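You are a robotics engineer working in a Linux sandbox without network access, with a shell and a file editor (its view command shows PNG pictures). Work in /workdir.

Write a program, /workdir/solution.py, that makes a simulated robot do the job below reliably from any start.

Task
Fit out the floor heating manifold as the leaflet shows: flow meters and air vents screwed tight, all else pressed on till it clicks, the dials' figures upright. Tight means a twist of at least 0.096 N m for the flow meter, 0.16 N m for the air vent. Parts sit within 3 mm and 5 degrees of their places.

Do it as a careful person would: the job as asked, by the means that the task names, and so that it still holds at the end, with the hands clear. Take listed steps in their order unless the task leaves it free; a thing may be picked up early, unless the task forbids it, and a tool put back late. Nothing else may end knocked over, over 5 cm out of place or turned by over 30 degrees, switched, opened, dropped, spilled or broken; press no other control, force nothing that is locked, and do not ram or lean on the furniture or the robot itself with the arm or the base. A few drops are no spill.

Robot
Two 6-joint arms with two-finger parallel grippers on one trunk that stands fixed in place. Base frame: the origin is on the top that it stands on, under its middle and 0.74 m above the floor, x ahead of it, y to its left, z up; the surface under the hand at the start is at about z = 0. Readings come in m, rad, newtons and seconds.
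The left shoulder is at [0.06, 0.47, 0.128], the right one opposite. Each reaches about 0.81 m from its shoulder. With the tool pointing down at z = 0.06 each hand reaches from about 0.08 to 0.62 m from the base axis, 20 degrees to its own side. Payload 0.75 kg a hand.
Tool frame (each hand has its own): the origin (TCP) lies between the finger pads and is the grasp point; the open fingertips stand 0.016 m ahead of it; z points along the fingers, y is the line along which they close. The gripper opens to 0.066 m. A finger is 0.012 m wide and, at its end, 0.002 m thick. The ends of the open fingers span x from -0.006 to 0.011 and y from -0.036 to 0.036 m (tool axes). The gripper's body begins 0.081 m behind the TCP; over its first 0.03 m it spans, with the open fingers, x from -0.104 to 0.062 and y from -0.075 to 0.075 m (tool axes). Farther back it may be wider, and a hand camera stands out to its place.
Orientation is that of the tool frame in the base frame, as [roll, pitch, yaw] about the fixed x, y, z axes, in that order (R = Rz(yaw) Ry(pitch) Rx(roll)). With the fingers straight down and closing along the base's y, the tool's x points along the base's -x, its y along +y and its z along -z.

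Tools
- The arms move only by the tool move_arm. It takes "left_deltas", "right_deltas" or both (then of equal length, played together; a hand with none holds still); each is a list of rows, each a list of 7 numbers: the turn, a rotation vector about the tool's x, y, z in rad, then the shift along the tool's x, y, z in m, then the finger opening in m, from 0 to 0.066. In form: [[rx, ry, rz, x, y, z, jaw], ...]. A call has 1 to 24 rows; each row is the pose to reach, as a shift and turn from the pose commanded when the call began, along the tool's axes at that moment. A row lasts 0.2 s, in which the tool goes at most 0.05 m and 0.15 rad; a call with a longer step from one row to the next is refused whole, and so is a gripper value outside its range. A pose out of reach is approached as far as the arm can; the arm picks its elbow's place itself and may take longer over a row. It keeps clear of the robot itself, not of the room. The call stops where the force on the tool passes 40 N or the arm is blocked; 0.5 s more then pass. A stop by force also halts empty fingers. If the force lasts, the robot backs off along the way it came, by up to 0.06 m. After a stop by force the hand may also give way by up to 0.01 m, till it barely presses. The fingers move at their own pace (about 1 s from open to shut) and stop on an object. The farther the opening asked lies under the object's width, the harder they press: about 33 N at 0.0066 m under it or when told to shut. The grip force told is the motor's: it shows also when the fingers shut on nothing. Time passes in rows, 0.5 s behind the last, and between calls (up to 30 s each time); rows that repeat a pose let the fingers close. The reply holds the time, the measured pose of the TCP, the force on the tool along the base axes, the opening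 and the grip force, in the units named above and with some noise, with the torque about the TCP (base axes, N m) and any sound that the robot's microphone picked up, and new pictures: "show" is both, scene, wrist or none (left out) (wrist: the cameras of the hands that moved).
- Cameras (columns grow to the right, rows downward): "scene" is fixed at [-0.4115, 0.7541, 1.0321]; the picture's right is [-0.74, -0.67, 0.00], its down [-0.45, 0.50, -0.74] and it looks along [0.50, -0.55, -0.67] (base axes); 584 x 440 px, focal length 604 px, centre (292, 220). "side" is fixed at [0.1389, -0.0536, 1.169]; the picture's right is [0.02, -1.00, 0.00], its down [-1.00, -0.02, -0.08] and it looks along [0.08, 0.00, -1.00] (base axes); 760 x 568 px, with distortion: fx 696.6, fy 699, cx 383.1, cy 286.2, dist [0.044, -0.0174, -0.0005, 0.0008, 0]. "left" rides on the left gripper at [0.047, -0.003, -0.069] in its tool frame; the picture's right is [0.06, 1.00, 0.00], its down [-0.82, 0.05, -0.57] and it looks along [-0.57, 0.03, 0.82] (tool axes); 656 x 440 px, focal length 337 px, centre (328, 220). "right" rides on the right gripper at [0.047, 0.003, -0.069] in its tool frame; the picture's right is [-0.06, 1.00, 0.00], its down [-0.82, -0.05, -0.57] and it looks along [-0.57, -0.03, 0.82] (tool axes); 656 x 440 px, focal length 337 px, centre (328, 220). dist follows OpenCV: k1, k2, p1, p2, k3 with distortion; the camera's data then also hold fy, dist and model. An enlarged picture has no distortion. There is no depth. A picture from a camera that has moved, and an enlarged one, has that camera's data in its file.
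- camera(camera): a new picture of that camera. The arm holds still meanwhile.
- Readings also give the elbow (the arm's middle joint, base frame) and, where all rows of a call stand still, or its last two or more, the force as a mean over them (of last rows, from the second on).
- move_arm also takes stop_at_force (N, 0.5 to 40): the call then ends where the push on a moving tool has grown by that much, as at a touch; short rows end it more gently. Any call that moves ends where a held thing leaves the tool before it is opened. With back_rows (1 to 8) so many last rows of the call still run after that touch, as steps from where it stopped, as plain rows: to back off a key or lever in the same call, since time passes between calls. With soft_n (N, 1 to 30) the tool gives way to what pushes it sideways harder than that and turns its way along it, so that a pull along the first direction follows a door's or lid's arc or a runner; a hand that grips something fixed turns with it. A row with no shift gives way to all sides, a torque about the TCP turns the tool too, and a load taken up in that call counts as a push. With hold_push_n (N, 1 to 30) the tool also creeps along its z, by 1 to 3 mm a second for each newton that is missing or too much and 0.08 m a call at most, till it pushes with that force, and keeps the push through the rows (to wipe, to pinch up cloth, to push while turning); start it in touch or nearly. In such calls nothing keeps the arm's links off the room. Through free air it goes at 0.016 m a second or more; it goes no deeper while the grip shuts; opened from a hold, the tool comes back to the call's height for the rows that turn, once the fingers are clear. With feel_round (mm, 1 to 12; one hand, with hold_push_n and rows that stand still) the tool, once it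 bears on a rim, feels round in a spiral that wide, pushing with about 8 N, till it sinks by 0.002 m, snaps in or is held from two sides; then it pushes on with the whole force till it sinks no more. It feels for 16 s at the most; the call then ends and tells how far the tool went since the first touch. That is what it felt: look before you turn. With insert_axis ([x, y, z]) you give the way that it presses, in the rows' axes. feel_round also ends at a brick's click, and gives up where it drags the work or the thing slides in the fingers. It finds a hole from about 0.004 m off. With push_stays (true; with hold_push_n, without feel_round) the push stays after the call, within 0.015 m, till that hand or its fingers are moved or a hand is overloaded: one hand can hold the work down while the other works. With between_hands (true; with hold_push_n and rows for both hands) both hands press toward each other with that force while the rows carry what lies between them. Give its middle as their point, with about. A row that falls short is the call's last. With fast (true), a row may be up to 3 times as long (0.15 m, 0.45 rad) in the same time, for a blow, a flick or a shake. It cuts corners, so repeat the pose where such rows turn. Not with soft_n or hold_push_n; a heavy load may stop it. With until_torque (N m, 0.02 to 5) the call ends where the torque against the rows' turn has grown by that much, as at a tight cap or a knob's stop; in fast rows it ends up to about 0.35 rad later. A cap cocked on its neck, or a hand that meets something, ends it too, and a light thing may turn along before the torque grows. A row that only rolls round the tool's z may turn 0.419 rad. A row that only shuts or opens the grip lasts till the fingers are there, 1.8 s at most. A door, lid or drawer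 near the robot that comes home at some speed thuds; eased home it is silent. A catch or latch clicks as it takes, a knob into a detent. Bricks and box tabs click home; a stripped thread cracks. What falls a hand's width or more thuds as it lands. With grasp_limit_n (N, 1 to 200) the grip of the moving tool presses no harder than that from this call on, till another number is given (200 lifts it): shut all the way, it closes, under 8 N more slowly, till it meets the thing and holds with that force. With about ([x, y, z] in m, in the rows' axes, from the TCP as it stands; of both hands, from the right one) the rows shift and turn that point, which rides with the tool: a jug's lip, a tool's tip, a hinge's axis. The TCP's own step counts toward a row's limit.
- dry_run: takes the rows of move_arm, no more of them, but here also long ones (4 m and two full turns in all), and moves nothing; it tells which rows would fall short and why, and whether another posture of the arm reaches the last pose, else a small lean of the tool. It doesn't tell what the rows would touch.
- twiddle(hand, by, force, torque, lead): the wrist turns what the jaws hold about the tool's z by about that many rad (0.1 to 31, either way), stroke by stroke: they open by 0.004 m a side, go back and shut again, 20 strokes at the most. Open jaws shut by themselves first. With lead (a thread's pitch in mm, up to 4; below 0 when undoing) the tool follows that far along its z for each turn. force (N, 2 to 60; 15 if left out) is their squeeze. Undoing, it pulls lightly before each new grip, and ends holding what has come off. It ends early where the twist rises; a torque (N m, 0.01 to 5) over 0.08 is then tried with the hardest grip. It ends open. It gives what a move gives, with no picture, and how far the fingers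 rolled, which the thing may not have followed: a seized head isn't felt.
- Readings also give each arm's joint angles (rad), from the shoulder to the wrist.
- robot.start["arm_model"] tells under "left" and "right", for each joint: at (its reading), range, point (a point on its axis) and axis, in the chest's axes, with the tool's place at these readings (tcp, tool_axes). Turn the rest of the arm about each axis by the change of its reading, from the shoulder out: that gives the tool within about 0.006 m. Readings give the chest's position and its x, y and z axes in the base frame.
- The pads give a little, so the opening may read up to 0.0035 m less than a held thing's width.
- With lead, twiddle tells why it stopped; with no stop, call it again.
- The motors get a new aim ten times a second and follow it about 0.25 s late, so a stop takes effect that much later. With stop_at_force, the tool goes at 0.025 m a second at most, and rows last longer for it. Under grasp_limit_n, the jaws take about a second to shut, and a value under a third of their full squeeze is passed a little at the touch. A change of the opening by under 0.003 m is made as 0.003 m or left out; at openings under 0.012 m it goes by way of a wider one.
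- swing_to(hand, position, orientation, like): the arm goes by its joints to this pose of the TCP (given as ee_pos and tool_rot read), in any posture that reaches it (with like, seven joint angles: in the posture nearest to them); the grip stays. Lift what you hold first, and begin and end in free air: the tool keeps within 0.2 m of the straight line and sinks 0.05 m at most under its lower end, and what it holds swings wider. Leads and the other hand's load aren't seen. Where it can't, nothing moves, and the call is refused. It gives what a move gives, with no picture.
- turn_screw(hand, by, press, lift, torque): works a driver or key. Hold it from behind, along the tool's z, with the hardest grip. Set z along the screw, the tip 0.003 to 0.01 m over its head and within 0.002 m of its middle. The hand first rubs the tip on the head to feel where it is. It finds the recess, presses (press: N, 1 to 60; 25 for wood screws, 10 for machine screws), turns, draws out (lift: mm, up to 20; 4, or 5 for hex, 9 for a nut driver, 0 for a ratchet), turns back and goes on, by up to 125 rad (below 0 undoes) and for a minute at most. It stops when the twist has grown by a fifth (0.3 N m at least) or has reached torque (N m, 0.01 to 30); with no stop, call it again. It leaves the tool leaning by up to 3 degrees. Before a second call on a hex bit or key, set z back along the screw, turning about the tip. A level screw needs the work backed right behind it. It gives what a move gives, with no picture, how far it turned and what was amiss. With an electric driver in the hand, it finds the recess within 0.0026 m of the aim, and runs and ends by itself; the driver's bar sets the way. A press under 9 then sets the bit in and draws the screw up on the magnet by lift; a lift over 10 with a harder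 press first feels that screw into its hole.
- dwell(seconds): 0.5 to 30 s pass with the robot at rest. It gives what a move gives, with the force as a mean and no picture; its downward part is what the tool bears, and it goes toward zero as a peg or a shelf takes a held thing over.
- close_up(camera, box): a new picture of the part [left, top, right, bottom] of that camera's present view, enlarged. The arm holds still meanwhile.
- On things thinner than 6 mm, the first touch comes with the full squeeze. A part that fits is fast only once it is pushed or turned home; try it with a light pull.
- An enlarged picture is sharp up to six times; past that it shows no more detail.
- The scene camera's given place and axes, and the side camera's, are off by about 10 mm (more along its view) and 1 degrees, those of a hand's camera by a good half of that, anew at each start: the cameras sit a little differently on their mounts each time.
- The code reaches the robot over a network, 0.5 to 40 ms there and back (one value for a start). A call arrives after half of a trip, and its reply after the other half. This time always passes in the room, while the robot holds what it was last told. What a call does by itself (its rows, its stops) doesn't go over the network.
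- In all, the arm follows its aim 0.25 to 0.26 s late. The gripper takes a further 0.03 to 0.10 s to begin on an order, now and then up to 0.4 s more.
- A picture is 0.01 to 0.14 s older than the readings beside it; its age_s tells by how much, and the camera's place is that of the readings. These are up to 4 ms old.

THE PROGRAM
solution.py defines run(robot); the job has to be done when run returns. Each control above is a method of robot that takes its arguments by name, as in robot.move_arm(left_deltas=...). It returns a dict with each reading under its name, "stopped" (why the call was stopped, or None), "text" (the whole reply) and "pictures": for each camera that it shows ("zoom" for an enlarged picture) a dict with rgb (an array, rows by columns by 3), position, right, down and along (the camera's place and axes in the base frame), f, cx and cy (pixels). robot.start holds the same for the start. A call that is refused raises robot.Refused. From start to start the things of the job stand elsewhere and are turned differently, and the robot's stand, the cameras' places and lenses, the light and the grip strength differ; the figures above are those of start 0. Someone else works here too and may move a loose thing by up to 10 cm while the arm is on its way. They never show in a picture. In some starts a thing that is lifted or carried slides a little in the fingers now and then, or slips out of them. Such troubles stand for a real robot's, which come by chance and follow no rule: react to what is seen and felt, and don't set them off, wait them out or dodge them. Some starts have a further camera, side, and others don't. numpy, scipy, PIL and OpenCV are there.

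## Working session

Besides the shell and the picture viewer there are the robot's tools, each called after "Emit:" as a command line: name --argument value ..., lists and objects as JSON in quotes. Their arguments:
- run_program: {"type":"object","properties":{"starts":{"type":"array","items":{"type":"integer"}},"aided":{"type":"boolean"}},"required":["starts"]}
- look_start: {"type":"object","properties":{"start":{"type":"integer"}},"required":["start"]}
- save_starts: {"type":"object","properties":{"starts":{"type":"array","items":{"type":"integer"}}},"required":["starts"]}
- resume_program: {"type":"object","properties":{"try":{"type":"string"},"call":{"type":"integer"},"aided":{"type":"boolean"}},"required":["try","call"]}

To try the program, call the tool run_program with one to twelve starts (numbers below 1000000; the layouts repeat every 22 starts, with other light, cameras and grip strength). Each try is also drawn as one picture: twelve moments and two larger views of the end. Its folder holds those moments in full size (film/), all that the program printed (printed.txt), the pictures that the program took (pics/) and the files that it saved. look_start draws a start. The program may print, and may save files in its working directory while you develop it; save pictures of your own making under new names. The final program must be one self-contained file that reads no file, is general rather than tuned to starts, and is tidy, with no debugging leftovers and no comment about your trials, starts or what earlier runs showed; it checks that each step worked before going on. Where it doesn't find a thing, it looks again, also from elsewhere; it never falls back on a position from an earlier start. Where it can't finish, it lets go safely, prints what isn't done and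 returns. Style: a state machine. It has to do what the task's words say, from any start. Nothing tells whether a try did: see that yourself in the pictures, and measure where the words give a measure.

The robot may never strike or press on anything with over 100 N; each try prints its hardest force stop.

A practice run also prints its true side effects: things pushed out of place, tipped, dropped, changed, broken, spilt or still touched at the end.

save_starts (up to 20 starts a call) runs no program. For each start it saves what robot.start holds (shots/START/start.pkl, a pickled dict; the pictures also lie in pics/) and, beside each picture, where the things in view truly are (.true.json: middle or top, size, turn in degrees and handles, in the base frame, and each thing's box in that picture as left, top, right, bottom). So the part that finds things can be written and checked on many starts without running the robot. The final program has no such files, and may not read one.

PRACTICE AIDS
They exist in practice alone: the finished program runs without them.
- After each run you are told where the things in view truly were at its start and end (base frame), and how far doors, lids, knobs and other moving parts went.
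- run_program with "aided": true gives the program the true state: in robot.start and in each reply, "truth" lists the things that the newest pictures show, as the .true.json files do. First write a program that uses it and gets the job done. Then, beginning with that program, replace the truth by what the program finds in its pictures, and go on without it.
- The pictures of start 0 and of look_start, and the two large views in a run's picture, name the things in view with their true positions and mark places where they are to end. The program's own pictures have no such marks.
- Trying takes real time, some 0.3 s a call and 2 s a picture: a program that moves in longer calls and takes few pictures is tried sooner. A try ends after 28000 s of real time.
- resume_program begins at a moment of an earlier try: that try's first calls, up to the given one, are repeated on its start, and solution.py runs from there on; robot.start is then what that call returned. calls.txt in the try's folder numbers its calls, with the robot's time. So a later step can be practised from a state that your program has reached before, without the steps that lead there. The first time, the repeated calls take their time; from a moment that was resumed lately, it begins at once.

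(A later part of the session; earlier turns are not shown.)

```bash
cd /workdir; cat src/a_base.py src/c_bench.py src/c_parts.py; cat harness.py h_order.py mk.py off.py
```

```text
import dataclasses
import enum
import functools
import itertools
import math
from dataclasses import dataclass

import cv2
import numpy as np
from scipy.spatial.transform import Rotation

cv2.setNumThreads(1)

MM = 0.001
DEG, TURN = np.pi / 180, 2 * np.pi
X, Y, Z = np.eye(3)


# ---------------------------------------------------------------- geometry

def norm(v):
    return np.linalg.norm(v, axis=-1)


def unit(v):
    return v / np.maximum(norm(v), 1e-12)[..., None]


def turn(vector):
    return cv2.Rodrigues(np.asarray(vector, float))[0]


def about_y(angle):
    c, s = math.cos(angle), math.sin(angle)
    return np.array([[c, 0, s], [0, 1, 0], [-s, 0, c]])


def about_z(angle):
    c, s = math.cos(angle), math.sin(angle)
    return np.array([[c, -s, 0], [s, c, 0], [0, 0, 1]])


def turn_vector(matrix):
    return Rotation.from_matrix(matrix).as_rotvec()


def angle_between(a, b):
    return np.arccos(np.clip(unit(a) @ unit(b), -1, 1))


def turn_onto(a, b):
    """The shortest turn that takes direction a to direction b."""
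    axis = np.cross(a, b)
    if norm(axis) < 1e-9:
        axis = np.cross(a, X if abs(a[0]) < 0.9 else Y)
    return turn(unit(axis) * angle_between(a, b))


def heading(angle):
    return np.array([np.cos(angle), np.sin(angle), 0.0])


def wrap(angle):
    return (angle + np.pi) % (2 * np.pi) - np.pi


class Pose:
    """A rigid transform. pose @ pose chains two, pose(points) maps points."""

    def __init__(self, p=(0, 0, 0), R=None):
        self.p = np.array(p, float)
        self.R = np.eye(3) if R is None else R

    def __matmul__(self, other):
        return Pose(self(other.p), self.R @ other.R)

    def __call__(self, points):
        return np.asarray(points) @ self.R.T + self.p

    @property
    def inv(self):
        return Pose(-self.p @ self.R, self.R.T)

    @property
    def axis(self):
        return self.R[:, 2]

    def shifted(self, shift):
        return Pose(self.p + shift, self.R)

    def turned(self, vector, pivot):
        R = turn(vector)
        return Pose(pivot + R @ (self.p - pivot), R @ self.R)

    def twisted(self, twist, pivot):
        return self.turned(twist[:3], pivot).shifted(twist[3:])

    def twist_to(self, other):
        return np.r_[turn_vector(other.R @ self.R.T), other.p - self.p]

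    def toward(self, other, share):
        return self.twisted(self.twist_to(other) * share, self.p)


# ---------------------------------------------------------------- the manifold and its block
# In mm from the middle of the manifold's board at table height, x ahead and y to the left.

BOARD_TOP, BOARD_HALF = 17.4, (95, 195)
BLOCK_TOP, BLOCK_X, BLOCK_Y = 22.4, (-105, 155), (237.6, 354)
BLOCK_HOLES = [(-80 + 70 * i, y, radius) for y, radii in ((260, (8.5,) * 4), (332, (7.5, 7.5, 4.5, 4.5)))
               for i, radius in enumerate(radii)]
CIRCUITS_Y, POCKET_Y, VENT_Y = (75, 25, -25, -75), 138, -135
FLOW_X, RETURN_X = 50, -50
BARS = ((FLOW_X, 85.4, "red"), (RETURN_X, 70.4, "blue"))  # x, height of the middle, colour
PORT_TOP, VALVE_SHOULDER, VALVE_TOP = 112.4, 98, 108.4
POCKET_RISE, VENT_RISE = 35.8, 27  # over the middle of their bar


def socket(radius, bottom, top, bore, footed=False):
    foot = [(radius + 1, bottom, None)] * footed
    return Lathe(*foot, (radius, bottom, "brass"), (radius, top - 1, "brass"), (radius - 1, top, "brass"),
                 (bore + 1, top, "brass", "bright"), (bore, top - 1, "dark", "bright"), (bore, top - 9, None),
                 step=2.5 * MM)


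def bench_shapes():
    port = socket(17, 101.6, PORT_TOP, 8.3, footed=True)
    valve = Lathe((20, 86.1, None), (18.7, 86.1, "brass"), (18.7, VALVE_SHOULDER, "brass"),
                  (14.8, VALVE_SHOULDER, "brass"), (14.8, VALVE_TOP - 1.2, "brass"), (13.6, VALVE_TOP, "brass"),
                  (0, VALVE_TOP, None), step=2.5 * MM)
    shapes = [(shape, Pose([x * MM, y * MM, 0]))
              for y in CIRCUITS_Y for shape, x in ((port, FLOW_X), (valve, RETURN_X))]
    for x, level, colour in BARS:
        cap = Lathe((15.2, 171, colour), (15.2, 181.3, colour), (0, 181.3, None), step=2.5 * MM)
        shapes += [(socket(8.6, level + 18, level + POCKET_RISE, 4.4), Pose([x * MM, POCKET_Y * MM, 0])),
                   (socket(13.2, level + 17, level + VENT_RISE, 7.3), Pose([x * MM, VENT_Y * MM, 0])),
                   (cap, Pose([x * MM, 0, level * MM], turn(-X * np.pi / 2)))]
    for x, y, radius in BLOCK_HOLES:
        hole = Lathe((radius + 1, BLOCK_TOP, "wood"), (radius, BLOCK_TOP, "dark", "bright"),
                     (radius, BLOCK_TOP - 5, None), step=2.5 * MM)
        shapes.append((hole, Pose([x * MM, y * MM, 0])))
    return shapes


def bench_solids():
    boxes = [(-BOARD_HALF[0], BOARD_HALF[0], -BOARD_HALF[1], BOARD_HALF[1], -20, BOARD_TOP),
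             (*BLOCK_X, *BLOCK_Y, -20, BLOCK_TOP),
             *((-84, 84, y - 10, y + 10, 0, BOARD_TOP + 2) for y in (-100, 100))]
    posts = [post for y in CIRCUITS_Y for post in ((FLOW_X, y, 17, 101, PORT_TOP - 1),
                                                   (RETURN_X, y, 18.7, 86, VALVE_SHOULDER),
                                                   (RETURN_X, y, 14.8, VALVE_SHOULDER, VALVE_TOP - 1))]
    for x, level, _ in BARS:
        boxes += [(x - 15.5, x + 15.5, -112, 112, level - 16, level + 15.5),
                  (x - 17, x + 17, 112, 169, level - 18, level + 17),
                  (x - 12, x + 12, 169, 180.5, level - 12, level + 12),
                  (x - 16, x + 16, -161, -112, level - 17, level + 16),
                  (x - 11, x + 11, -86, 86, level - 40, level - 16)]
        boxes += [(x - 12, x + 12, y - 8, y + 8, 0, level - 16) for y in (-100, 100)]
        posts += [(x, POCKET_Y, 8.6, level, level + POCKET_RISE - 1), (x, VENT_Y, 13.2, level, level + VENT_RISE - 1)]
    return [box(*sizes) for sizes in boxes] + [post(*sizes) for sizes in posts]


BENCH_SHAPES, BENCH_SOLIDS = bench_shapes(), bench_solids()
BENCH = Solids(BENCH_SOLIDS)
BENCH_CAPS = [place(shape.hull) for shape, place in BENCH_SHAPES if shape.skin[0] in ("red", "blue")]


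def bench_edges(eye):
    """The edges of manifold, board and block that face an eye."""
    pieces = [shape.edges(place, eye) for shape, place in BENCH_SHAPES]
    pieces.append(rectangle_edges(BOARD_TOP * MM * Z, BOARD_HALF[0] * MM * X, BOARD_HALF[1] * MM * Y, "bright", 8 * MM))
    block = rectangle_edges(np.array([np.mean(BLOCK_X), np.mean(BLOCK_Y), BLOCK_TOP]) * MM,
                            np.ptp(BLOCK_X) / 2 * MM * X, np.ptp(BLOCK_Y) / 2 * MM * Y, "wood", 8 * MM)
    pieces.append(block[((eye - block.point) * block.out).sum(1) < 0])
    for x, level, colour in BARS:
        if eye[0] < (x - 36) * MM:
            label = np.array([x - 16.3, 0, level]) * MM
            pieces.append(rectangle_edges(label, 25 * MM * Y, 6.2 * MM * Z, colour, 3 * MM))
    return Edges.join(pieces)


# The leaflet is an A3 sheet that leans back. Its frame has its origin under the middle of its lower edge.
LEAFLET_HALF = np.array([210, 148.5]) * MM
LEAFLET_SHEET = Pose(R=turn(30 * DEG * Y)) @ Pose(LEAFLET_HALF[1] * Z)
LEAFLET_SOLIDS = placed([box(-4, 10, -215, 215, -152, 153)], LEAFLET_SHEET) + [box(30, 150, -215, 215, 0, 50)]
LEAFLET_BORDER = rectangle_edges(np.zeros(3), LEAFLET_HALF[0] * Y, LEAFLET_HALF[1] * Z, "bright", 16 * MM).placed(LEAFLET_SHEET)

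# In the robot's frame: the wall, the mast and the feet of the arms.
ROOM_SOLIDS = [box(755, 900, -1500, 1500, 0, 1000), post(0, 0, 50, 0, 70),
               *placed([post(0, 0, 32, 0, 900)], Pose(0.06 * Z, turn(-30 * DEG * Y))),
               *(solid for y in (-470, 470) for solid in (post(60, y, 105, 0, 22), post(60, y, 62, 0, 180),
                                                          box(-160, 0, y - 60, y + 60, 0, 110)))]


# ---------------------------------------------------------------- the loose parts

@dataclass(eq=False)
class Kind:
    name: str
    shape: Lathe
    rests: tuple        # the tilts of its axis at which it can lie on a top, in degrees
    count: int
    body: tuple         # cylinders that hold it: radius, bottom and top in mm
    width: float        # where it is gripped
    grips: list         # poses of the tool in the part's frame, the best first
    two_way: bool = False  # whether it is the same upside down

    def at_rest(self, middle, tilt, bearing):
        """The part lying on the table at this tilt (degrees), with its middle over this point."""
        part = Part(self, Pose(R=about_z(bearing) @ about_y(tilt * DEG)))
        return Part(self, part.pose.shifted(np.r_[(middle - part.middle)[:2], -part.lowest]))


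@dataclass(eq=False)
class Part:
    kind: Kind
    pose: Pose
    doubt: float = 0.0  # how far off the pose may be
    merit: float = 1.0  # how well it fitted the picture
    read: bool = False  # for a dial: whether the pose's x is known to be the top of its figures

    @property
    def middle(self):
        return self.pose(self.kind.shape.middle)

    @property
    def tilt(self):
        return angle_between(self.pose.axis, Z)

    @property
    def lowest(self):
        shape = self.kind.shape
        return self.pose.p[2] + (shape.z * np.cos(self.tilt) - shape.r * np.sin(self.tilt)).min()

    @property
    def propped(self):
        return np.abs(np.array(self.kind.rests) * DEG - self.tilt).min() > 0.5 * DEG

    @property
    def likelihood(self):
        """Parts seldom lie otherwise than in their first way, or elsewhere than on the table."""
        return 0.85 ** (int(abs(self.tilt - self.kind.rests[0] * DEG) > DEG) + int(self.lowest > 5 * MM))

    @property
    def solids(self):
        return placed([post(0, 0, *sizes) for sizes in self.kind.body], self.pose)


DOWN = np.diag([-1.0, 1.0, -1.0])


def grips(*rows):
    """Each row gives a height on the part's axis (mm), the tool's lean to either side about its
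    closing line (degrees), and how far beyond the TCP that point lies between the fingers (mm)."""
    return [Pose(height * MM * Z, DOWN @ about_y(side * lean * DEG)) @ Pose([-2 * MM, 0, -depth * MM])
            for height, lean, depth in rows for side in ((-1, 1) if lean % 180 else (1,))]


def dial(colour):
    shape = Lathe((0, 0, "brass"), (4, 0, "brass"), (4, 16, colour), (20, 16, colour), (20, 30, colour),
                  (17.5, 30, "white"), (0, 30, None))
    return Kind(f"{colour} dial", shape, (0, 45, 90, 180), 1, ((4, 0, 16), (20, 16, 30)), 40 * MM,
                grips((23, 0, 5), (23, 15, 5), (23, 30, 5), (23, 45, 5), (23, 65, 5), (24, 135, 15), (24, 180, 12)))


METER = Kind("flow meter",
             Lathe((0, 0, "brass"), (7.9, 0, "brass"), (7.9, 9, "dark"), (12, 9, "dark"), (12, 21, "dark"),
                   (8.8, 26.5, "white"), (8.2, 26.5, "white"), (8.2, 59, "white"), (6.2, 62, "white"), (0, 62, None)),
             (95.5, 0), 4, ((8, 0, 9), (12, 9, 24), (8, 24, 62)), 16 * MM,
             grips((39, 60, 11), (39, 72, 10.5), (39, 50, 11.5), (39, 85, 9.5), (40, 40, 12), (39, 110, 10.5),
                   (42, 0, 5), (42, 25, 6)))
VENT = Kind("air vent",
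            Lathe((0, 0, "brass"), (6.9, 0, "brass"), (6.9, 9, "brass"), (11, 9, "brass"), (15, 18, "brass"),
                  (15.1, 50, "brass"), (12, 53, "brass"), (4.5, 53, "dark"), (4.5, 62, "dark"), (0, 62, None)),
            (89.5, 0), 2, ((7, 0, 9), (15.3, 11, 53), (4.5, 53, 62)), 30 * MM,
            grips((34, 60, 7), (34, 72, 7), (34, 50, 7), (34, 85, 7), (35, 40, 7), (34, 60, 11), (34, 75, 11),
                  (34, 110, 9), (35, 0, 5), (35, 25, 6)))
COLLAR = Kind("locking collar",
              Lathe((12.7, 0, "red"), (16.2, 0, "red"), (16.2, 16, "red"), (12.7, 16, "red"), (12.7, 0, None)),
              (0, 90), 4, ((16.5, 0, 16),), 33 * MM,
              grips((2, 0, 16), (4, 15, 16), (5.8, 30, 16), (7, 42, 16), (8, 60, 10), (8, 90, 8)), two_way=True)
RING = Kind("adapter ring",
            Lathe((15.4, 0, "dark"), (17.9, 0, "dark"), (17.9, 12, "dark"), (15.4, 12, "dark"), (15.4, 0, None)),
            (0, 90), 4, ((18, 0, 12),), 36 * MM,
            grips((1.5, 0, 16), (3.5, 15, 16), (5.3, 30, 16), (6, 50, 11), (6, 90, 8)), two_way=True)
ACTUATOR = Kind("valve actuator",
                Lathe((0, 9, "white"), (18, 9, "white"), (18, 0, "white"), (22.1, 0, "white"), (22.1, 11, "dark"),
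                      (22.1, 13, "white"), (22.1, 42, "white"), (17, 48, "white"), (10, 48, "blue"), (10, 50.5, "blue"),
                      (9, 51.5, "blue"), (0, 51.5, None)),
                (0, 90, 180), 4, ((22, 0, 46), (12, 46, 52)), 44 * MM,
                grips((30, 0, 6), (30, 15, 6), (30, 30, 6), (30, 45, 6), (28, 62, 4), (26, 135, 6)))
DIALS = RED_DIAL, BLUE_DIAL = dial("red"), dial("blue")
KINDS = (METER, VENT, COLLAR, RING, ACTUATOR, RED_DIAL, BLUE_DIAL)


# ================= development harness (not part of the final program)
import os as _os, pickle as _pk, time as _time, sys as _sys, traceback as _tb, json as _json
np.set_printoptions(precision=1, suppress=True, linewidth=200)
_S = {'clock': 0, 'calls': 0, 'n': 0, 'log': []}
def say(*a): print('%.0f #%d' % (_S['clock'], _S['calls']), *a, file=open('dev.txt', 'a'))
def _tw(t): return t * np.r_[[1 / DEG] * 3, [1e3] * 3]
class _Robot:
    def __init__(s, r): s.__dict__.update(r=r, start=r.start, Refused=r.Refused)
    def __getattr__(s, name):
        if name.startswith('__'): raise AttributeError(name)
        def f(**k):
            _S['calls'] += 1
            try: r = getattr(s.r, name)(**k)
            except s.Refused: _S['calls'] -= 1; raise
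            _S['clock'] = r.get('clock', _S['clock'])
            extra = [l for l in r['text'].split('\n') if l and not l.startswith(('clock', 'left', 'right', 'chest', 'stops so', 'taken', 'truth'))]
            if extra and name not in ('camera', 'close_up'): say('      !', name, str(extra)[:300])
            return r
        return f
def _wrap(cls, name, after):
    old = getattr(cls, name)
    def new(s, *a, **k):
        t = _time.process_time(); r = old(s, *a, **k); _S['t' + name] = _S.get('t' + name, 0) + _time.process_time() - t
        after(s, r, *a, **k); return r
    setattr(cls, name, new)
_COL = [(255,0,255),(0,255,0),(255,255,0),(0,255,255),(255,0,0),(0,0,255),(255,0,0)]
def _keep(view, tag, *E):
    im = view.rgb.copy()
    for e in E:
        e, px, n = view.trace(e)
        for p, m in zip(px, e.material): cv2.circle(im, tuple((p * 16).round().astype(int).tolist()), 12, _COL[m], -1, cv2.LINE_AA, 4)
    cv2.imwrite('o%04d_%s.jpg' % (_S['calls'], tag), im[..., ::-1], [1, 88])
def _desc(p): return '%s %s tilt %.0f d%.1f' % (p.kind.name, (p.middle * 1e3).round(), np.arccos(np.clip(p.pose.axis[2], -1, 1)) / DEG, p.doubt * 1e3)
_old_absorb = Calibration.absorb
def _absorb(s, at, pivot, fit): _S['fit'] = '%.2f %d %s' % (fit.share, fit.count, _tw(Pose(pivot).twist_to(fit.pose @ Pose(pivot)))); _old_absorb(s, at, pivot, fit)
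Calibration.absorb = _absorb
def _look(s, v, arm):
    say('    look', arm.hand[0], _S['fit'] if v.anchored else 'free'); _S['view'] = v
    _pk.dump(dict(rgb=v.rgb, f=v.f, centre=v.centre, cam=(v.camera.p, v.camera.R), tool=(arm.tool.p, arm.tool.R), jaw=arm.jaw, hand=arm.hand, q=arm.q, bench=s.calibration.state[:4].copy(), leaflet=(s.leaflet.p, s.leaflet.R), state=_S.get('state'),
                  held=s.held and (s.held.kind.name, s.held.pose.p, s.held.pose.R), seats=[(t.filled, t.done) for t in s.seats], loose=[(p.kind.name, p.pose.p, p.pose.R, p.doubt) for p in s.loose], other=[a.q for a in s.arms]), open('v%04d.pk' % _S['calls'], 'wb'))
_wrap(Room, 'look', _look)
def _scan(s, r, arm, view):
    _keep(view, 'scan', *[p.kind.shape.edges(p.pose, view.camera.p) for p in s.loose]); now = {id(p): _desc(p) for p in s.loose}; was = _S.get('known', {})
    say('    scan missing', [s.missing(k) for k in KINDS], 'interest %.0f' % s.interest.sum(), '+', [d for i, d in now.items() if i not in was], '-', [d for i, d in was.items() if i not in now]); _S['known'] = now; _S.setdefault('refs', []).extend(s.loose)
_wrap(Room, 'scan', _scan)
_old_locate = View.locate
def _locate(s, *a, **k): _S['prev'] = _S.get('last'); f = _S['last'] = _old_locate(s, *a, **k); return f
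View.locate = _locate
def _held(s, r, arm, view):
    H = s.held.pose; say('    held', r, '%.2f/%.2f %d' % (_S['prev'].share, _S['last'].share, _S['last'].count), 'slid', _tw((arm.tool @ H).twist_to(_S['last'].pose)), 'mid', s.held.middle * 1e3, 'lean %.1f %.1f' % (np.arctan2(H.axis[0], -H.axis[2]) / DEG, np.arcsin(H.axis[1]) / DEG), 'jaw %.1f' % (arm.jaw * 1e3))
    _keep(view, 'held', s.held.kind.shape.edges(arm.tool @ H, view.camera.p))
_wrap(Room, 'sight_held', _held)
def _seated(s, r, arm, view, seat, height):
    f = _S['last']; say('    seated', seat.name, r is not None, '%.2f %d' % (f.share, f.count), _tw(seat.at(seat.home).twist_to(f.pose))); _keep(view, 'seated', seat.kind.shape.edges(f.pose, view.camera.p))
_wrap(Room, 'sight_seated', _seated)
def _choose(s, p):
    say('  pick', p and (p.arm.hand, _desc(p.part), 'lean %.0f' % (np.arctan2(-p.grip.axis[0], -p.grip.axis[2]) / DEG), 'spin %.0f' % (p.spin / DEG), 'score %.1f' % (p.score * 1e3)))
_wrap(Chooser, 'choose', _choose)
def _line(s, r, goal, *a, **k):
    if _S.get('state') in ('GRASP', 'SET_DOWN') and k.get('step'): say('      line z %.1f' % (goal.p[2] * 1e3), _tw(goal.twist_to(s.tool))[3:], 'F', s.force)
_wrap(Arm, 'line', _line)
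_wrap(Arm, 'press', lambda s, r, tool, point, force: say('      press %.0f' % force, 'z %.1f' % (point[2] * 1e3), _tw(tool.twist_to(s.tool)), 'F', s.force))
def _follow(s, r, path, *a, **k):
    if 'lead' in k: say('      turn %.0f twist %.2f z %.1f jaw %.1f' % (len(path) * 10, s.twist, s.tool.p[2] * 1e3, s.jaw * 1e3), 'F', s.force, 'T', np.array(_S['reply'][s.hand + '_ft_torque']) * 100)
_wrap(Arm, 'follow', _follow)
_wrap(Space, 'strokes', lambda s, r, *a: say('    strokes', s.arm.hand, 'lean %.0f angle %.0f' % (r.lean / DEG, r.angle / DEG)))
for _c, _n in ((Space, 'route'), (Room, 'next_vantage')): _wrap(_c, _n, lambda *a, **k: None)
class _Pickler(_pk.Pickler):
    def persistent_id(s, o):
        if isinstance(o, _Robot): return 'robot'
        if isinstance(o, Kind): return o.name
        if isinstance(o, State): return 'S:' + o.name
    def reducer_override(s, o):
        if isinstance(o, type) and globals().get(o.__name__) is o and o.__module__ == __name__: return eval, ('__import__("builtins")._G[%r]' % o.__name__,)
        return NotImplemented
class _Unpickler(_pk.Unpickler):
    def persistent_load(s, i): return _S['robot'] if i == 'robot' else State[i[2:]] if i[:2] == 'S:' else next(k for k in KINDS if k.name == i)
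import builtins as _b; _b._G = globals()
_old_step = Job.step
def _step(s, state):
    _S['state'] = state.name; say(state.name, s.seat.name if s.seat and state.name in ('INSERT', 'SCREW') else '')
    with open('j%04d.pk' % _S['calls'], 'wb') as f: _Pickler(f).dump((s, state, _S['calls']))
    r = _old_step(s, state)
    return _HOOK(s, state, r)
Job.step = _step
def _HOOK(job, state, nxt): return nxt
_RESUME = None
def run(robot):
    R = _S['robot'] = _Robot(robot)
    try:
        if _RESUME:
            job, state, _S['calls'] = _Unpickler(open(_RESUME, 'rb')).load(); R.start = _pk.load(open(_os.path.dirname(_RESUME) + '/start.pk', 'rb'))
        else:
            job, state = Job(R), State.LOCATE
        _pk.dump(R.start, open('start.pk', 'wb'))
        job.run(state)
    except Exception:
        say(_tb.format_exc()); print('crashed')
    say({k: round(v) for k, v in _S.items() if k[0] == 't'}, 'cpu', round(_time.process_time()))
_old_take = Arm.take
def _take(s, reply):
    _old_take(s, reply); _S['reply'] = reply
Arm.take = _take
_old_send = Arm.send
def _send(s, aims, **o):
    try: _old_send(s, aims, **o)
    finally:
        with open('moves.pk', 'ab') as f: _pk.dump((_S['calls'], _S.get('state'), s.hand, np.array(aims), s.q, s.force, np.array(_S['reply'][s.hand + '_ft_torque']), s.jaw, _S['clock']), f)
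Arm.send = _send

_wrap(Job, 'sink', lambda s, r, offset, rim, floor: say('      sink off', offset[:2] * 1e3, 'rim %+.1f depth %.1f' % ((rim - s.seat.gate) * 1e3, (rim - r) * 1e3), 'at', (s.held_end - s.seat.spot)[:2] * 1e3, 'F', s.arm.force))
_old_read = read_dial
def read_dial(view, pose):
    r = _old_read(view, pose); say('    dial', r and '%.1f' % (np.arctan2(r.R[1, 0], r.R[0, 0]) / DEG)); return r
_START=int(_os.getcwd().split('start')[-1])
_ORD={0:'survey',1:(VENT,),2:DIALS,3:(RING,ACTUATOR),4:None}[_START//22%5]
def _HOOK(job,state,nxt):
    room=job.room
    if state is State.LOCATE and _ORD=='survey' and nxt is State.PLAN:
        for k in range(14):
            if not any(room.missing(kind)>0 for kind in KINDS): break
            if room.interest.sum()<15: room.wonder()
            v=room.next_vantage()
            if v: room.scan(v[0],job.look_from(*v))
        with open('world.pk','wb') as f: _Pickler(f).dump((job,nxt,_S['calls']))
        return State.END
    if state is State.LOCATE:
        if _ORD: job.room.seats=[s for s in job.room.seats if s.kind in _ORD]
        else: job.room.seats=[s for s in job.room.seats if s.kind is METER][1:3]+[s for s in job.room.seats if s.kind is COLLAR][1:3]
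        if _ORD and RING in _ORD: job.room.seats=[job.room.seats[i] for i in (0,3,4,7)]
    if job.mishaps>3 or _S['clock']>450 or job.searches>8: return State.END
    return nxt
# usage: mk.py [final] | [hook.py ...] [resume=path]
import sys,glob
s=''.join(open(f).read() for f in sorted(glob.glob('/workdir/src/*.py')))
if 'final' not in sys.argv:
    s+=open('/workdir/harness.py').read().replace("print(f\"Could","say(f\"Could")
    s=s.replace('print(f"Could not','say(f"!! Could not')
    for a in sys.argv[1:]:
        s+='\n_RESUME=%r\n'%('/workdir/'+a[7:]) if a.startswith('resume=') else '\n'+open(a).read()
compile(s,'solution','exec'); open('/workdir/solution.py','w').write(s)
# offline: load a job checkpoint with the present source
import glob as _g, pickle, time, json, sys, os
exec(compile(''.join(open(f).read() for f in sorted(_g.glob('/workdir/src/*.py')))+open('/workdir/harness.py').read(),'all_src','exec'))
from mont import mont
def say(*a): print(*a)
class _Fake:
    Refused=KeyError
def load(path):
    f=_Fake(); f.start=pickle.load(open(os.path.dirname(path)+'/start.pk','rb')); _S['robot']=_Robot(f)
    return _Unpickler(open(path,'rb')).load()[0]
def loadview(path):
    d=pickle.load(open(path,'rb'))
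    v=View(dict(rgb=d['rgb'],f=d['f'],cx=d['centre'][0]+.5,cy=d['centre'][1]+.5),Pose(*d['cam'])); T=Pose(*d['tool'])
    for k in finger_hulls(d['jaw']): v.hide(T(k),3)
    return v,d
COL={'dark':(255,0,255),'red':(0,255,0),'blue':(255,255,0),'brass':(0,255,255),'white':(255,0,0),'wood':(0,0,255),'bright':(255,0,0)}
def draw(v,E,s=1,im=None):
    if im is None: im=cv2.resize(v.rgb,None,fx=s,fy=s,interpolation=cv2.INTER_CUBIC)
    E,px,n=v.trace(E)
    for p,m in zip(px,E.material): cv2.circle(im,tuple(((p+.5)*s*16-8).round().astype(int).tolist()),14,COL.get(MATERIALS[m],(255,128,0)),-1,cv2.LINE_AA,4)
    return im
```

```bash
cd /workdir; grep -v "look\|scan" runs/022_start62/dev.txt | cut -c1-210 | head -120
```

```text
0 #0 LOCATE 
22 #16 PLAN 
22 #16   pick None
22 #16 SEARCH 
41 #18 PLAN 
41 #18   pick None
41 #18 SEARCH 
44 #20 PLAN 
44 #20   pick ('left', 'red dial [-126.  451.   15.] tilt 0 d5.2', 'lean -0', 'spin 300', 'score 6.0')
44 #20 APPROACH 
49 #22     dial 123.4
49 #22 PLAN 
49 #22   pick ('left', 'red dial [-125.  450.   15.] tilt 0 d0.8', 'lean -0', 'spin 240', 'score 5.8')
49 #22 APPROACH 
52 #24 GRASP 
56 #28 !! Could not take the part: the arm fell short.
56 #28 RECOVER 
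57 #30 PLAN 
57 #30   pick ('left', 'red dial [-125.  451.   15.] tilt 0 d1.1', 'lean -0', 'spin 210', 'score 5.8')
57 #30 APPROACH 
60 #33 GRASP 
65 #38       line z 28.0 [1.2 0.  9.3] F [-0.5  0.2  1.8]
68 #41     held True 0.76/0.80 130 slid [-0.   0.6  0.  -0.3  0.   0.1] mid [ 4.4  0.  18.8] lean -1.0 0.6 jaw 38.2
68 #41     dial 123.0
68 #41 CARRY 
72 #43     held True 0.65/0.70 127 slid [ 1.3  1.3  7.  -0.7  0.5  0.1] mid [ 4.4 -0.  18.5] lean -1.0 0.8 jaw 38.2
72 #43     dial -0.0
72 #43 INSERT red dial on the flow bar
76 #49     held True 0.65/0.67 129 slid [-0.3 -0.6 -7.3  0.4 -0.1  0.3] mid [ 4.4 -0.  18.6] lean -1.1 0.8 jaw 38.2
76 #49     dial -0.1
82 #55       sink off [0. 0.] rim +0.0 depth -4.6 at [1.6 0.3] F [ 5.1 -8.1  1. ]
89 #62       sink off [1.1 0.7] rim +0.0 depth -8.4 at [1.8 0.2] F [ 3.  -5.8  1. ]
94 #69       sink off [-1.1 -0.7] rim +0.0 depth -3.1 at [-0.6  0.5] F [-0.6  1.2 -1.9]
101 #76       sink off [ 1.1 -0.7] rim +0.0 depth -3.5 at [ 1.3 -0.5] F [-0.8  0.5  0.8]
107 #83       sink off [-1.1  0.7] rim +0.0 depth -7.0 at [-1.1  0.3] F [ 3.2 -4.8  1.2]
113 #90       sink off [ 0.1 -1.3] rim +0.0 depth -5.9 at [-0.5 -1.5] F [ 2.9 -3.8  1.6]
119 #97       sink off [-0.1  1.3] rim +0.0 depth -6.1 at [-0.5  1.2] F [ 3.9 -7.9  2.6]
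125 #104       sink off [2.2 1.3] rim +0.0 depth -5.5 at [3.  2.1] F [ 1.6 -3.2  1.9]
132 #111       sink off [-2.2 -1.3] rim +0.0 depth -4.5 at [-3.3 -1.9] F [-0.9  1.9  6.6]
133 #113 INSERT red dial on the flow bar
137 #119     held True 0.70/0.74 129 slid [-0.4 -0.4 -7.4  0.4 -0.1  0.3] mid [ 4.5  0.  18.4] lean -1.1 0.7 jaw 38.2
137 #119     dial -0.2
142 #125       sink off [0. 0.] rim +0.0 depth -3.0 at [0.2 0.1] F [-0.2 -2.5  1. ]
148 #132       sink off [1.1 0.7] rim +0.0 depth -8.1 at [ 1.1 -1.1] F [ 4.1 -6.9  0.2]
155 #139       sink off [-1.1 -0.7] rim +0.0 depth -9.4 at [ 0.3 -1.4] F [ 3.6 -4.7  1.6]
161 #146       sink off [ 1.1 -0.7] rim +0.0 depth -7.3 at [ 2.6 -0.5] F [ 3.8 -5.5  0.6]
167 #153       sink off [-1.1  0.7] rim +0.0 depth -8.3 at [-0.   0.5] F [ 4.1 -6.4  1.3]
174 #160       sink off [ 0.1 -1.3] rim +0.0 depth -8.7 at [ 0.1 -3.1] F [ 3.5 -5.4  0.1]
177 #164       sink off [-0.1  1.3] rim +0.0 depth -12.0 at [1.  0.1] F [ 3.  -5.7  1.8]
183 #171       sink off [2.2 1.3] rim +0.0 depth -8.5 at [3.4 0.6] F [ 1.1 -2.4  1.5]
189 #178       sink off [-2.2 -1.3] rim +0.0 depth -2.8 at [-0.8  0.4] F [ 1.8 -2.5  0.5]
190 #180 SET_DOWN 
193 #182     held True 0.76/0.80 128 slid [ 0.3  1.   6.7 -0.5  0.1  0.1] mid [ 4.4 -0.  18.6] lean -1.2 0.8 jaw 38.2
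193 #182     dial 59.7
196 #184       line z 33.2 [ 0.3 -0.4  8. ] F [ 0.8 -1.3  1.7]
199 #188 PLAN 
199 #188   pick ('left', 'red dial [-159.   50.   15.] tilt 0 d1.1', 'lean -0', 'spin 280', 'score 6.0')
199 #188 APPROACH 
201 #190     dial 57.7
201 #190 PLAN 
201 #190   pick ('left', 'red dial [-159.   50.   15.] tilt 0 d0.9', 'lean -0', 'spin 260', 'score 5.9')
201 #190 APPROACH 
203 #192 GRASP 
207 #197       line z 28.0 [-0.3  0.8  7.7] F [-0.2 -1.   1.6]
210 #200     held True 0.73/0.79 124 slid [ 0.2  0.5  0.  -0.2  0.1  0. ] mid [ 2.1  0.  18.2] lean -1.0 0.5 jaw 38.2
210 #200     dial 57.7
210 #200 CARRY 
213 #202     held True 0.74/0.77 123 slid [ 0.3  0.6  7.3 -0.3  0.1  0.1] mid [ 2.1 -0.  18. ] lean -1.1 0.6 jaw 38.2
213 #202     dial 0.2
213 #202 INSERT red dial on the flow bar
217 #208     held True 0.74/0.77 123 slid [ 0.4  0.6  7.4 -0.3  0.2  0.1] mid [ 2.1 -0.  18.1] lean -1.1 0.6 jaw 38.2
217 #208     dial -0.1
222 #214       sink off [0. 0.] rim +0.0 depth -7.7 at [ 0.4 -0. ] F [ 2.6 -6.8  2.3]
225 #218       sink off [0.2 1.3] rim +0.0 depth -7.9 at [0.9 0.4] F [ 3.6 -6.1  0.9]
232 #225       sink off [-0.2 -1.3] rim +0.0 depth -6.6 at [ 0.2 -2.4] F [ 4.1 -6.4  1.5]
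236 #229       sink off [1.3 0.4] rim +0.0 depth -6.2 at [2.5 1.2] F [ 1.5 -2.3  0.1]
242 #236       sink off [-1.3 -0.4] rim +0.0 depth -4.1 at [-0.4  0.8] F [ 1.3 -0.6 -0.1]
248 #243       sink off [ 1.1 -0.8] rim +0.0 depth -4.1 at [ 2.3 -2. ] F [ 1.9 -2.9  8.1]
254 #250       sink off [-1.1  0.8] rim +0.0 depth -9.1 at [-0.1  0.1] F [ 1.  -1.7  1. ]
261 #257       sink off [0.5 2.6] rim +0.0 depth -7.5 at [1.2 1.2] F [ 4.2 -7.4  1.5]
267 #264       sink off [-0.5 -2.6] rim +0.0 depth -8.7 at [ 1.  -2.8] F [ 4.  -6.4  1.8]
268 #266 INSERT red dial on the flow bar
271 #270     held True 0.67/0.72 123 slid [ 1.3  0.1  7.3 -0.1  0.7  0.2] mid [ 2.1  0.  17.9] lean -1.9 0.6 jaw 38.2
271 #270     dial 0.2
276 #276       sink off [0. 0.] rim +0.0 depth -6.5 at [ 0.5 -0.9] F [ 4.4 -7.4  1.4]
282 #283       sink off [0.2 1.3] rim +0.0 depth -5.7 at [-0.1  1. ] F [ 0.9 -1.2  0. ]
288 #290       sink off [-0.2 -1.3] rim +0.0 depth -8.3 at [-0.7 -0.2] F [-2.5  3.3 -1.2]
294 #297       sink off [1.3 0.4] rim +0.0 depth -6.3 at [0.5 0.1] F [ 1.9 -2.4 -0.9]
300 #304       sink off [-1.3 -0.4] rim +0.0 depth -7.5 at [-1.2 -2.1] F [ 3.8 -5.9  1. ]
307 #311       sink off [ 1.1 -0.8] rim +0.0 depth -7.9 at [ 2.1 -1.5] F [ 3.2 -6.1  1.5]
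311 #315       sink off [-1.1  0.8] rim +0.0 depth -10.8 at [-1.1 -0.2] F [ 0.5 -2.8  1.6]
317 #322       sink off [0.5 2.6] rim +0.0 depth -3.3 at [-0.   3.4] F [ 2.6 -5.1  0. ]
323 #328       sink off [-0.5 -2.6] rim +0.0 depth -5.6 at [ 0.3 -2.7] F [ 0.3 -2.3  1.6]
325 #330 SET_DOWN 
327 #332     held True 0.60/0.76 128 slid [-0.  0.  0.  0.  0.  0.] mid [ 1.2 -0.2 17.6] lean 5.4 1.1 jaw 38.2
327 #332     dial 19.9
331 #334       line z 31.9 [2.4 0.8 5.8] F [ 0.  -2.8  0.2]
334 #338 PLAN 
334 #338   pick ('left', 'red dial [-157.   49.   15.] tilt 0 d1.2', 'lean -0', 'spin 280', 'score 6.0')
334 #338 APPROACH 
336 #340     dial 20.3
336 #340 PLAN 
336 #340   pick ('left', 'red dial [-157.   49.   15.] tilt 0 d0.9', 'lean -0', 'spin 280', 'score 5.9')
336 #340 APPROACH 
337 #342 GRASP 
341 #347       line z 28.0 [-0.5  0.1  8.1] F [-0.1 -0.3  1.8]
344 #350     held True 0.72/0.77 123 slid [ 0.4  0.4  7.1 -0.3  0.1 -0. ] mid [ 1.7  0.1 18.1] lean -1.0 -0.2 jaw 38.2
344 #350     dial 20.3
344 #350 CARRY 
346 #352     held True 0.72/0.72 123 slid [ 0.1  0.5  7.2 -0.3  0.   0.1] mid [ 1.7  0.  18. ] lean -1.2 -0.2 jaw 38.2
346 #352     dial 0.5
346 #352 INSERT red dial on the flow bar
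348 #355     held True 0.68/0.68 124 slid [ 0.   0.8  7.3 -0.3  0.1  0.2] mid [ 1.7  0.  18. ] lean -1.1 -0.1 jaw 38.2
348 #355     dial -0.1
353 #361       sink off [0. 0.] rim +0.0 depth -7.8 at [ 0.7 -1.1] F [ 1.8 -4.3  1.4]
357 #365       sink off [-0.2  1.3] rim +0.0 depth -5.4 at [0.1 0.8] F [ 4.3 -7.2  1. ]
363 #372       sink off [ 0.2 -1.3] rim +0.0 depth -4.3 at [ 1.  -2.1] F [ 4.7 -8.8  1.7]
368 #377       sink off [1.1 0.8] rim +0.0 depth -4.3 at [2.6 0.9] F [ 0.1 -0.8  8.2]
374 #384       sink off [-1.1 -0.8] rim +0.0 depth -3.0 at [-0.6 -0.6] F [ 0.9 -0.5  1.1]
378 #388       sink off [ 1.3 -0.4] rim +0.0 depth -5.9 at [ 1.6 -0.5] F [ 4.2 -8.3  0.9]
```

```bash
cd /workdir; cat t39.py; python3 t39.py runs/022_start62 33 64 | cut -c1-220; cat src/e_hand.py
```

```text
exec(open('off.py').read())
run=sys.argv[1]; a,b=map(int,sys.argv[2:4])
f=open(run+'/moves.pk','rb')
np.set_printoptions(precision=1,suppress=True)
while True:
    try: c,st,h,aims,q,F,T,jaw,clk=pickle.load(f)
    except EOFError: break
    if a<=c<=b:
        print(c,len(aims),'aim',forward(h,aims[-1]).p*1e3,'got',forward(h,q).p*1e3,'q',q/DEG,'lag',(aims[-1]-q)*1e3,'%.1f'%clk)
34 2 aim [145.9 334.   42.5] got [146.5 333.8  42.1] q [-58.7 -25.1 152.7   1.1  53.3 -31.3] lag [ 2.6 -4.5  1.5 -5.   1.3  7.7] 62.8
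36 1 aim [146.2 333.9  40.8] got [146.9 333.7  41. ] q [-58.2 -24.9 152.8   0.7  52.9 -30.5] lag [-3.8 -3.3  3.1  0.4 -2.  -5.8] 63.6
37 1 aim [145.  336.1  40.3] got [146.5 335.3  40. ] q [-58.2 -24.7 152.9   0.9  53.  -30.7] lag [ -8.7  -6.9   3.6   2.9   3.8 -10.5] 64.4
38 3 aim [145.8 334.   26.6] got [146.9 334.8  36. ] q [-58.2 -23.6 153.2   1.   51.9 -30.8] lag [ -6.8  24.2  23.7  -1.3 -58.8  -8.5] 65.3
39 1 aim [145.8 334.   26.6] got [147.2 334.8  35.6] q [-58.4 -23.8 153.4   1.2  51.5 -31.1] lag [ -3.7  27.1  19.8  -6.3 -52.1  -1.9] 66.7
40 3 aim [150.4 330.2  76.3] got [149.5 334.   79.8] q [-57.8 -30.2 147.5   1.   63.9 -30.1] lag [-10.3   2.2  11.6   3.3 -38.6 -15.6] 67.8
42 18 aim [313.4  16.1 171.3] got [315.9  18.9 173.5] q [-60.4  35.4  47.8  -0.1  97.3  90.1] lag [ -5.  -16.4  36.   -4.9 -39.7   2.9] 72.1
44 2 aim [312.7  18.9 175.8] got [315.7  18.6 165. ] q [-60.4  35.5  49.4  -0.2  95.9  90.1] lag [ -3.4 -54.2  57.7  -3.9 -53.   -3.4] 73.2
45 1 aim [311.   19.5 167.8] got [314.5  19.8 155.9] q [-60.4  34.3  53.1  -0.4  92.8  90.1] lag [ -5.9 -51.9  49.6  -0.9 -47.6  -5.2] 73.9
46 1 aim [312.6  15.9 166. ] got [314.1  17.9 166.5] q [-60.7  34.8  50.3   0.   95.   89.8] lag [ -3.5 -13.3  24.7  -2.4 -29.5  -1.6] 74.6
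47 1 aim [314.   18.7 167.3] got [314.3  16.5 163.7] q [-60.7  34.8  50.8  -0.2  94.2  89.8] lag [  4.  -39.8  56.7  -5.8 -48.4   6.5] 75.3
48 1 aim [313.7  21.3 160.7] got [314.3  19.2 152.5] q [-60.3  34.6  53.2  -0.6  92.6  90.2] lag [  0.9 -42.9  46.5   0.2 -39.8   3.1] 76.0
50 1 aim [314.2  18.4 179.9] got [316.   18.  168.2] q [-60.4  34.7  50.2  -0.3  94.9  89.8] lag [ -3.5 -42.4  34.2   2.6 -32.9  -0.8] 76.9
51 1 aim [312.3  19.6 167.9] got [315.   18.3 157.1] q [-60.6  34.6  52.4   0.   93.1  89.8] lag [ -2.4 -47.4  45.7  -2.4 -38.    5.8] 77.7
52 1 aim [310.4  20.  167.1] got [313.3  18.6 156.1] q [-60.5  34.5  52.8  -0.5  93.   90.1] lag [ -3.2 -50.2  49.9  -0.7 -41.4   3. ] 78.5
53 1 aim [311.4  20.8 167.2] got [313.7  20.1 155.8] q [-60.6  34.   53.7   0.   92.4  90.2] lag [ -2.1 -44.7  38.8  -2.9 -34.7  -6.4] 79.2
54 1 aim [314.9  17.4 165.1] got [314.7  18.8 166.3] q [-60.4  34.6  50.6  -0.4  94.9  89.9] lag [ -0.1 -12.8  26.1  -2.  -32.3  -4.7] 80.0
55 10 aim [313.6  19.4 168.5] got [315.5  19.4 157.9] q [-60.4  34.6  52.3  -0.2  93.4  90.1] lag [ -3.  -42.   37.4  -0.5 -37.    0.2] 82.5
56 1 aim [316.1  17.9 174.9] got [314.8  19.1 171.4] q [-60.4  34.7  49.5  -0.3  95.8  90.1] lag [  0.8 -17.5  18.9   0.5 -28.1   0.4] 83.2
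57 2 aim [314.9  20.3 175. ] got [314.4  19.9 164.9] q [-60.4  34.6  50.9  -0.4  94.9  90.1] lag [  1.  -41.4  38.    0.7 -41.3   1.5] 84.1
58 1 aim [315.6  20.3 166.4] got [314.7  19.4 155. ] q [-60.4  34.2  53.5  -0.4  92.3  90.1] lag [  0.9 -39.4  30.1   3.4 -32.9   1.3] 84.8
59 1 aim [316.9  18.6 165.1] got [315.3  20.6 165.5] q [-60.4  34.3  51.4  -0.   94.5  90.1] lag [  1.2  -6.7  12.9  -1.3 -25.6   1.3] 85.6
60 1 aim [315.8  17.3 156.4] got [315.5  18.3 159.4] q [-60.4  34.4  52.3  -0.3  93.   90.1] lag [  1.1  -8.9  25.5  -4.1 -29.9   1.5] 86.4
61 1 aim [314.6  19.4 166.2] got [314.7  18.7 158.2] q [-60.4  34.4  52.5  -0.5  93.1  90.1] lag [  0.9 -35.8  35.2  -0.8 -35.4   1.4] 87.1
62 5 aim [315.4  20.3 166.9] got [315.7  19.4 161.7] q [-60.4  34.4  51.8  -0.2  93.7  90.1] lag [  0.2 -36.5  45.6   0.6 -43.4   1. ] 88.6
63 1 aim [316.2  17.9 178.3] got [316.2  18.4 178.8] q [-60.4  34.5  48.4  -0.2  96.3  90.1] lag [  0.3 -16.   29.6  -1.9 -30.3  -0.1] 89.3
64 3 aim [311.3  18.1 173.1] got [314.9  18.8 168.7] q [-60.4  34.5  50.3  -0.5  95.   90. ] lag [ -6.9 -36.2  47.7   0.7 -43.5  -7.3] 90.5


# ---------------------------------------------------------------- arm and hand

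HANDS = ("left", "right")
SIDE = {"left": 1, "right": -1}
UPPER_ARM, FOREARM, HAND_LENGTH = np.array([0.05955, 0, 0.3]), 0.3, 0.1998
JOINT_RANGE = np.array([[-3.05, 3.05], [-1.81, 1.22], [0.04, 3.10], [-3.05, 3.05], [0.2, 2.19], [-3.05, 3.05]]).T
JAW_OPEN = 66 * MM


def shoulder(hand):
    return np.array([0.06, 0.47 * SIDE[hand], 0.128])


def links(hand, q):
    """Upper arm, forearm and tool at these six joint angles, as poses of shoulder, elbow and TCP."""
    upper = Pose(shoulder(hand), about_z(q[0]) @ about_y(q[1]))
    fore = upper @ Pose(UPPER_ARM, about_y(q[2]))
    wrist = fore @ Pose(FOREARM * Z, about_z(q[3]) @ about_y(q[4]) @ about_z(q[5]))
    return upper, fore, wrist.shifted(HAND_LENGTH * wrist.axis)


def forward(hand, q):
    return links(hand, q)[2]


def inverse(hand, pose):
    """The joint angles for a pose of the TCP, elbow up, or None where the arm is too short."""
    x, y, z = pose.p - HAND_LENGTH * pose.axis - shoulder(hand)
    upper, offset = math.hypot(*UPPER_ARM), math.atan2(UPPER_ARM[0], UPPER_ARM[2])
    cosine = (x * x + y * y + z * z - upper ** 2 - FOREARM ** 2) / (2 * upper * FOREARM)
    if abs(cosine) > 1:
        return None
    bend, waist = math.acos(cosine), math.atan2(y, x)
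    lean = math.atan2(math.hypot(x, y), z) - math.atan2(FOREARM * math.sin(bend), upper + FOREARM * cosine)
    M = (about_z(waist) @ about_y(lean + bend)).T @ pose.R
    return np.array([waist, lean - offset, bend + offset, math.atan2(M[1, 2], M[0, 2]),
                     math.acos(min(1, max(-1, M[2, 2]))), math.atan2(M[2, 1], -M[2, 0])])


def jacobian(function, values, step=1e-5):
    """How the pose that a function gives turns and shifts with each of its values."""
    here = function(values)
    columns = []
    for nudge in step * np.eye(len(values)):
        there = function(values + nudge)
        spin = there.R @ here.R.T
        columns.append(np.r_[spin[2, 1], spin[0, 2], spin[1, 0], there.p - here.p] / step)
    return np.array(columns).T


# Cross sections of a finger in mm, in tool axes: z, x from and to, y from and to beyond the half opening.
FINGER = np.array([[16, -0.5, 9.5, -0.6, 2], [0, -6, 13, 0.8, 7.5], [-30, -15.7, 18.9, 3.5, 20.3],
                   [-44, -22, 28, 5, 29], [-66, -26, 33, 5.5, 29]]) * MM


def finger_hulls(jaw):
    """The corners of the fingers' outer and inner halves, in tool axes."""
    return [np.array([[x, side * (y + jaw / 2), z] for z, *rest in sections for x in rest[:2] for y in rest[2:]])
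            for sections in (FINGER[:3], FINGER[2:]) for side in (-1, 1)]


def finger_edges(jaw):
    """The outlines of the fingers as the hand's own camera sees them, in tool axes."""
    pieces = []
    for side in (-1, 1):
        inner, outer, tip, back, front = (np.array([x * MM, side * (y * MM + jaw / 2), z * MM]) for x, y, z in (
            (-0.5, -0.6, 14.6), (9.5, -0.6, 14.6), (9.5, 0.1, 14.6), (-15.7, 3.5, -31.4), (18.9, 20.3, -31.4)))
        for start, end, inward, count in ((tip, front, -side * Y - X, 24), (inner, outer, side * Y - Z, 8),
                                          (inner, back, side * Y + X, 24)):
            share = (np.arange(count)[:, None] + 0.7) / (count + 0.4)
            pieces.append(Edges.of(start + share * (end - start), unit(end - start), inward, "bright"))
    return Edges.join(pieces)


def picture_pose(picture):
    axes = np.array([picture["right"], picture["down"], picture["along"]]).T
    return Pose(picture["position"], Rotation.from_matrix(axes).as_matrix())


def read_pose(reply, hand):
    return Pose(reply[f"{hand}_ee_pos"], Rotation.from_euler("xyz", reply[f"{hand}_tool_rot"]).as_matrix())


def joint_signs(hand):
    return np.array([-SIDE[hand], 1, 1, -SIDE[hand], 1, -SIDE[hand]])


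def read_joints(reply, hand):
    """The six joint readings, refined by the finer reading of the tool's pose."""
    q = np.delete(reply[f"{hand}_joint angles"], 2) * joint_signs(hand)
    weights = np.r_[1, 1, 1, 3, 3, 3]
    slopes = weights[:, None] * jacobian(lambda angles: forward(hand, angles), q)
    miss = weights * forward(hand, q).twist_to(read_pose(reply, hand))
    return q + np.linalg.solve(slopes.T @ slopes + 0.5 * np.eye(6), slopes.T @ miss)


class Calibration:
    """A Kalman filter on where the hands and their cameras truly are, in the manifold's frame.

    Its state is the manifold's place (x, y, z, turn) and, for each hand, the offsets of
    the joints, the error of the camera's mount and a small error that holds near one posture only.
    """
    NEARBY = np.r_[[0.12 * DEG] * 3, [0.5 * MM] * 3]
    FLOOR = np.diag(np.r_[[0.05 * DEG] * 3, [0.15 * MM] * 3] ** 2)

    def __init__(self, start):
        per_hand = np.r_[np.array([1.2, 1, 1.2, 3, 3, 3, 0.5, 0.5, 0.3]) * DEG, [5 * MM] * 3, self.NEARBY]
        self.covariance = np.diag(np.r_[0.05, 0.08, 1 * MM, 2 * DEG, per_hand, per_hand] ** 2)
        self.state = np.r_[0.33, -0.05, np.zeros(38)]
        self.slot = {hand: [slice(4 + 18 * i + k, 10 + 18 * i + k) for k in (0, 6, 12)] for i, hand in enumerate(HANDS)}
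        self.drawn = {hand: read_pose(start, hand).inv @ picture_pose(start["pictures"][hand]) for hand in HANDS}
        self.posture = {hand: np.zeros(6) for hand in HANDS}

    def bench(self, state=None):
        state = self.state if state is None else state
        return Pose(state[:3], about_z(state[3]))

    def offsets(self, hand):
        return self.state[self.slot[hand][0]]

    def nearness(self, hand, q):
        return math.exp(-((q - self.posture[hand]) ** 2).sum() / 0.5)

    def tool(self, hand, q, state=None):
        """Where the TCP is when the joints read q."""
        state = self.state if state is None else state
        offsets, _, nearby = (state[part] for part in self.slot[hand])
        pose = self.bench(state).inv @ forward(hand, q + offsets)
        return pose.twisted(nearby * self.nearness(hand, q), pose.p)

    def mount(self, hand, state=None):
        state = self.state if state is None else state
        return self.drawn[hand].twisted(state[self.slot[hand][1]], self.drawn[hand].p)

    def camera(self, hand, q, state=None):
        return self.tool(hand, q, state) @ self.mount(hand, state)

    def joints(self, hand, pose):
        """What the joints read when the TCP is at this pose, or None where the arm is too short."""
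        offsets, _, nearby = (self.state[part] for part in self.slot[hand])
        q = inverse(hand, self.bench() @ pose)
        if q is not None and (nearness := self.nearness(hand, q - offsets)) > 0.01:
            q = inverse(hand, self.bench() @ pose.twisted(-nearness * nearby, pose.p))
        return None if q is None else q - offsets

    def move_to(self, hand, q):
        part, kept = self.slot[hand][2], self.nearness(hand, q)
        self.state[part] *= kept
        self.covariance[part] *= kept
        self.covariance[:, part] *= kept
        self.covariance[part, part] += np.diag(self.NEARBY ** 2) * (1 - kept ** 2)
        self.posture[hand] = q

    def seeming(self, camera_at, pivot):
        """Where a fixed point would seem to be to the camera as now believed, given the true state."""
        believed = camera_at(self.state)
        return lambda state: believed @ camera_at(state).inv @ Pose(pivot)

    def spread(self, camera_at, pivot):
        slopes = jacobian(self.seeming(camera_at, pivot), self.state)
        return np.linalg.cholesky(slopes @ self.covariance @ slopes.T + self.FLOOR)

    def absorb(self, camera_at, pivot, fit):
        """Takes in the fit of a model that is known to lie at the origin."""
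        seeming, seen = self.seeming(camera_at, pivot), fit.pose @ Pose(pivot)
        information = np.linalg.solve(np.eye(6) + fit.information @ self.FLOOR, fit.information)
        state = self.state
        for _ in range(3):
            slopes = jacobian(seeming, state)
            cross = self.covariance @ slopes.T
            gain = cross @ np.linalg.solve(np.eye(6) + information @ slopes @ cross, information)
            state = self.state + gain @ (seeming(state).twist_to(seen) + slopes @ (state - self.state))
        covariance = self.covariance - gain @ cross.T
        self.state, self.covariance = state, (covariance + covariance.T) / 2
```

```bash
cd /workdir; ls runs/022_start62 | grep -v "^[ovj][0-9]"; sed -n 26,42p runs/022_start62/calls.txt | cut -c1-300; python3 t39.py runs/022_start62 22 33 | cut -c1-220; grep -n "dry_run" *.py | head
```

```text
calls.txt
dev.txt
film
film.png
moves.pk
pics
printed.txt
solution.py
start.pk
26 54.0 s camera
27 55.2 s move_arm
28 56.0 s move_arm
29 56.9 s move_arm
30 56.9 s camera
31 58.8 s swing_to
32 59.9 s move_arm
33 59.9 s camera
34 62.8 s move_arm
35 62.8 s camera
36 63.6 s move_arm
37 64.4 s move_arm
38 65.3 s move_arm
39 66.7 s move_arm
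40 67.8 s move_arm
41 67.8 s camera
42 72.1 s move_arm
23 5 aim [147.3 331.5  73.7] got [145.4 335.5  70.5] q [-58.3 -29.9 149.4   0.7  61.7 -61.1] lag [ -3.8  -1.3 -11.3   0.9  -2.   -7. ] 52.4
25 2 aim [146.5 336.   42.5] got [146.3 334.9  63.9] q [-58.3 -29.1 150.3   0.8  59.5 -61.1] lag [   0.2   59.5   47.1    5.1 -105.2    6.8] 54.0
27 3 aim [146.6 336.   40.5] got [146.1 334.7  62.4] q [-58.4 -28.7 150.4   0.8  59.2 -61.2] lag [   4.2   60.    49.3    3.7 -110.1   12. ] 55.2
28 1 aim [144.9 339.8  19.8] got [145.8 335.2  61.6] q [-58.4 -28.7 150.6   0.8  59.  -61.2] lag [   7.3  120.7   94.5    5.7 -212.7   20. ] 56.0
29 2 aim [148.8 331.3  97.7] got [147.1 333.6  93. ] q [-58.3 -32.5 146.1   0.7  67.  -60.8] lag [ -1.4 -11.5 -10.1   2.5   3.2  -6.3] 56.9
32 3 aim [146.3 334.4  71.4] got [145.7 335.   71.7] q [-58.7 -30.1 149.2   1.   61.8 -31.4] lag [ 0.4  2.1 -0.1  0.5 -4.3  9.3] 59.9
```

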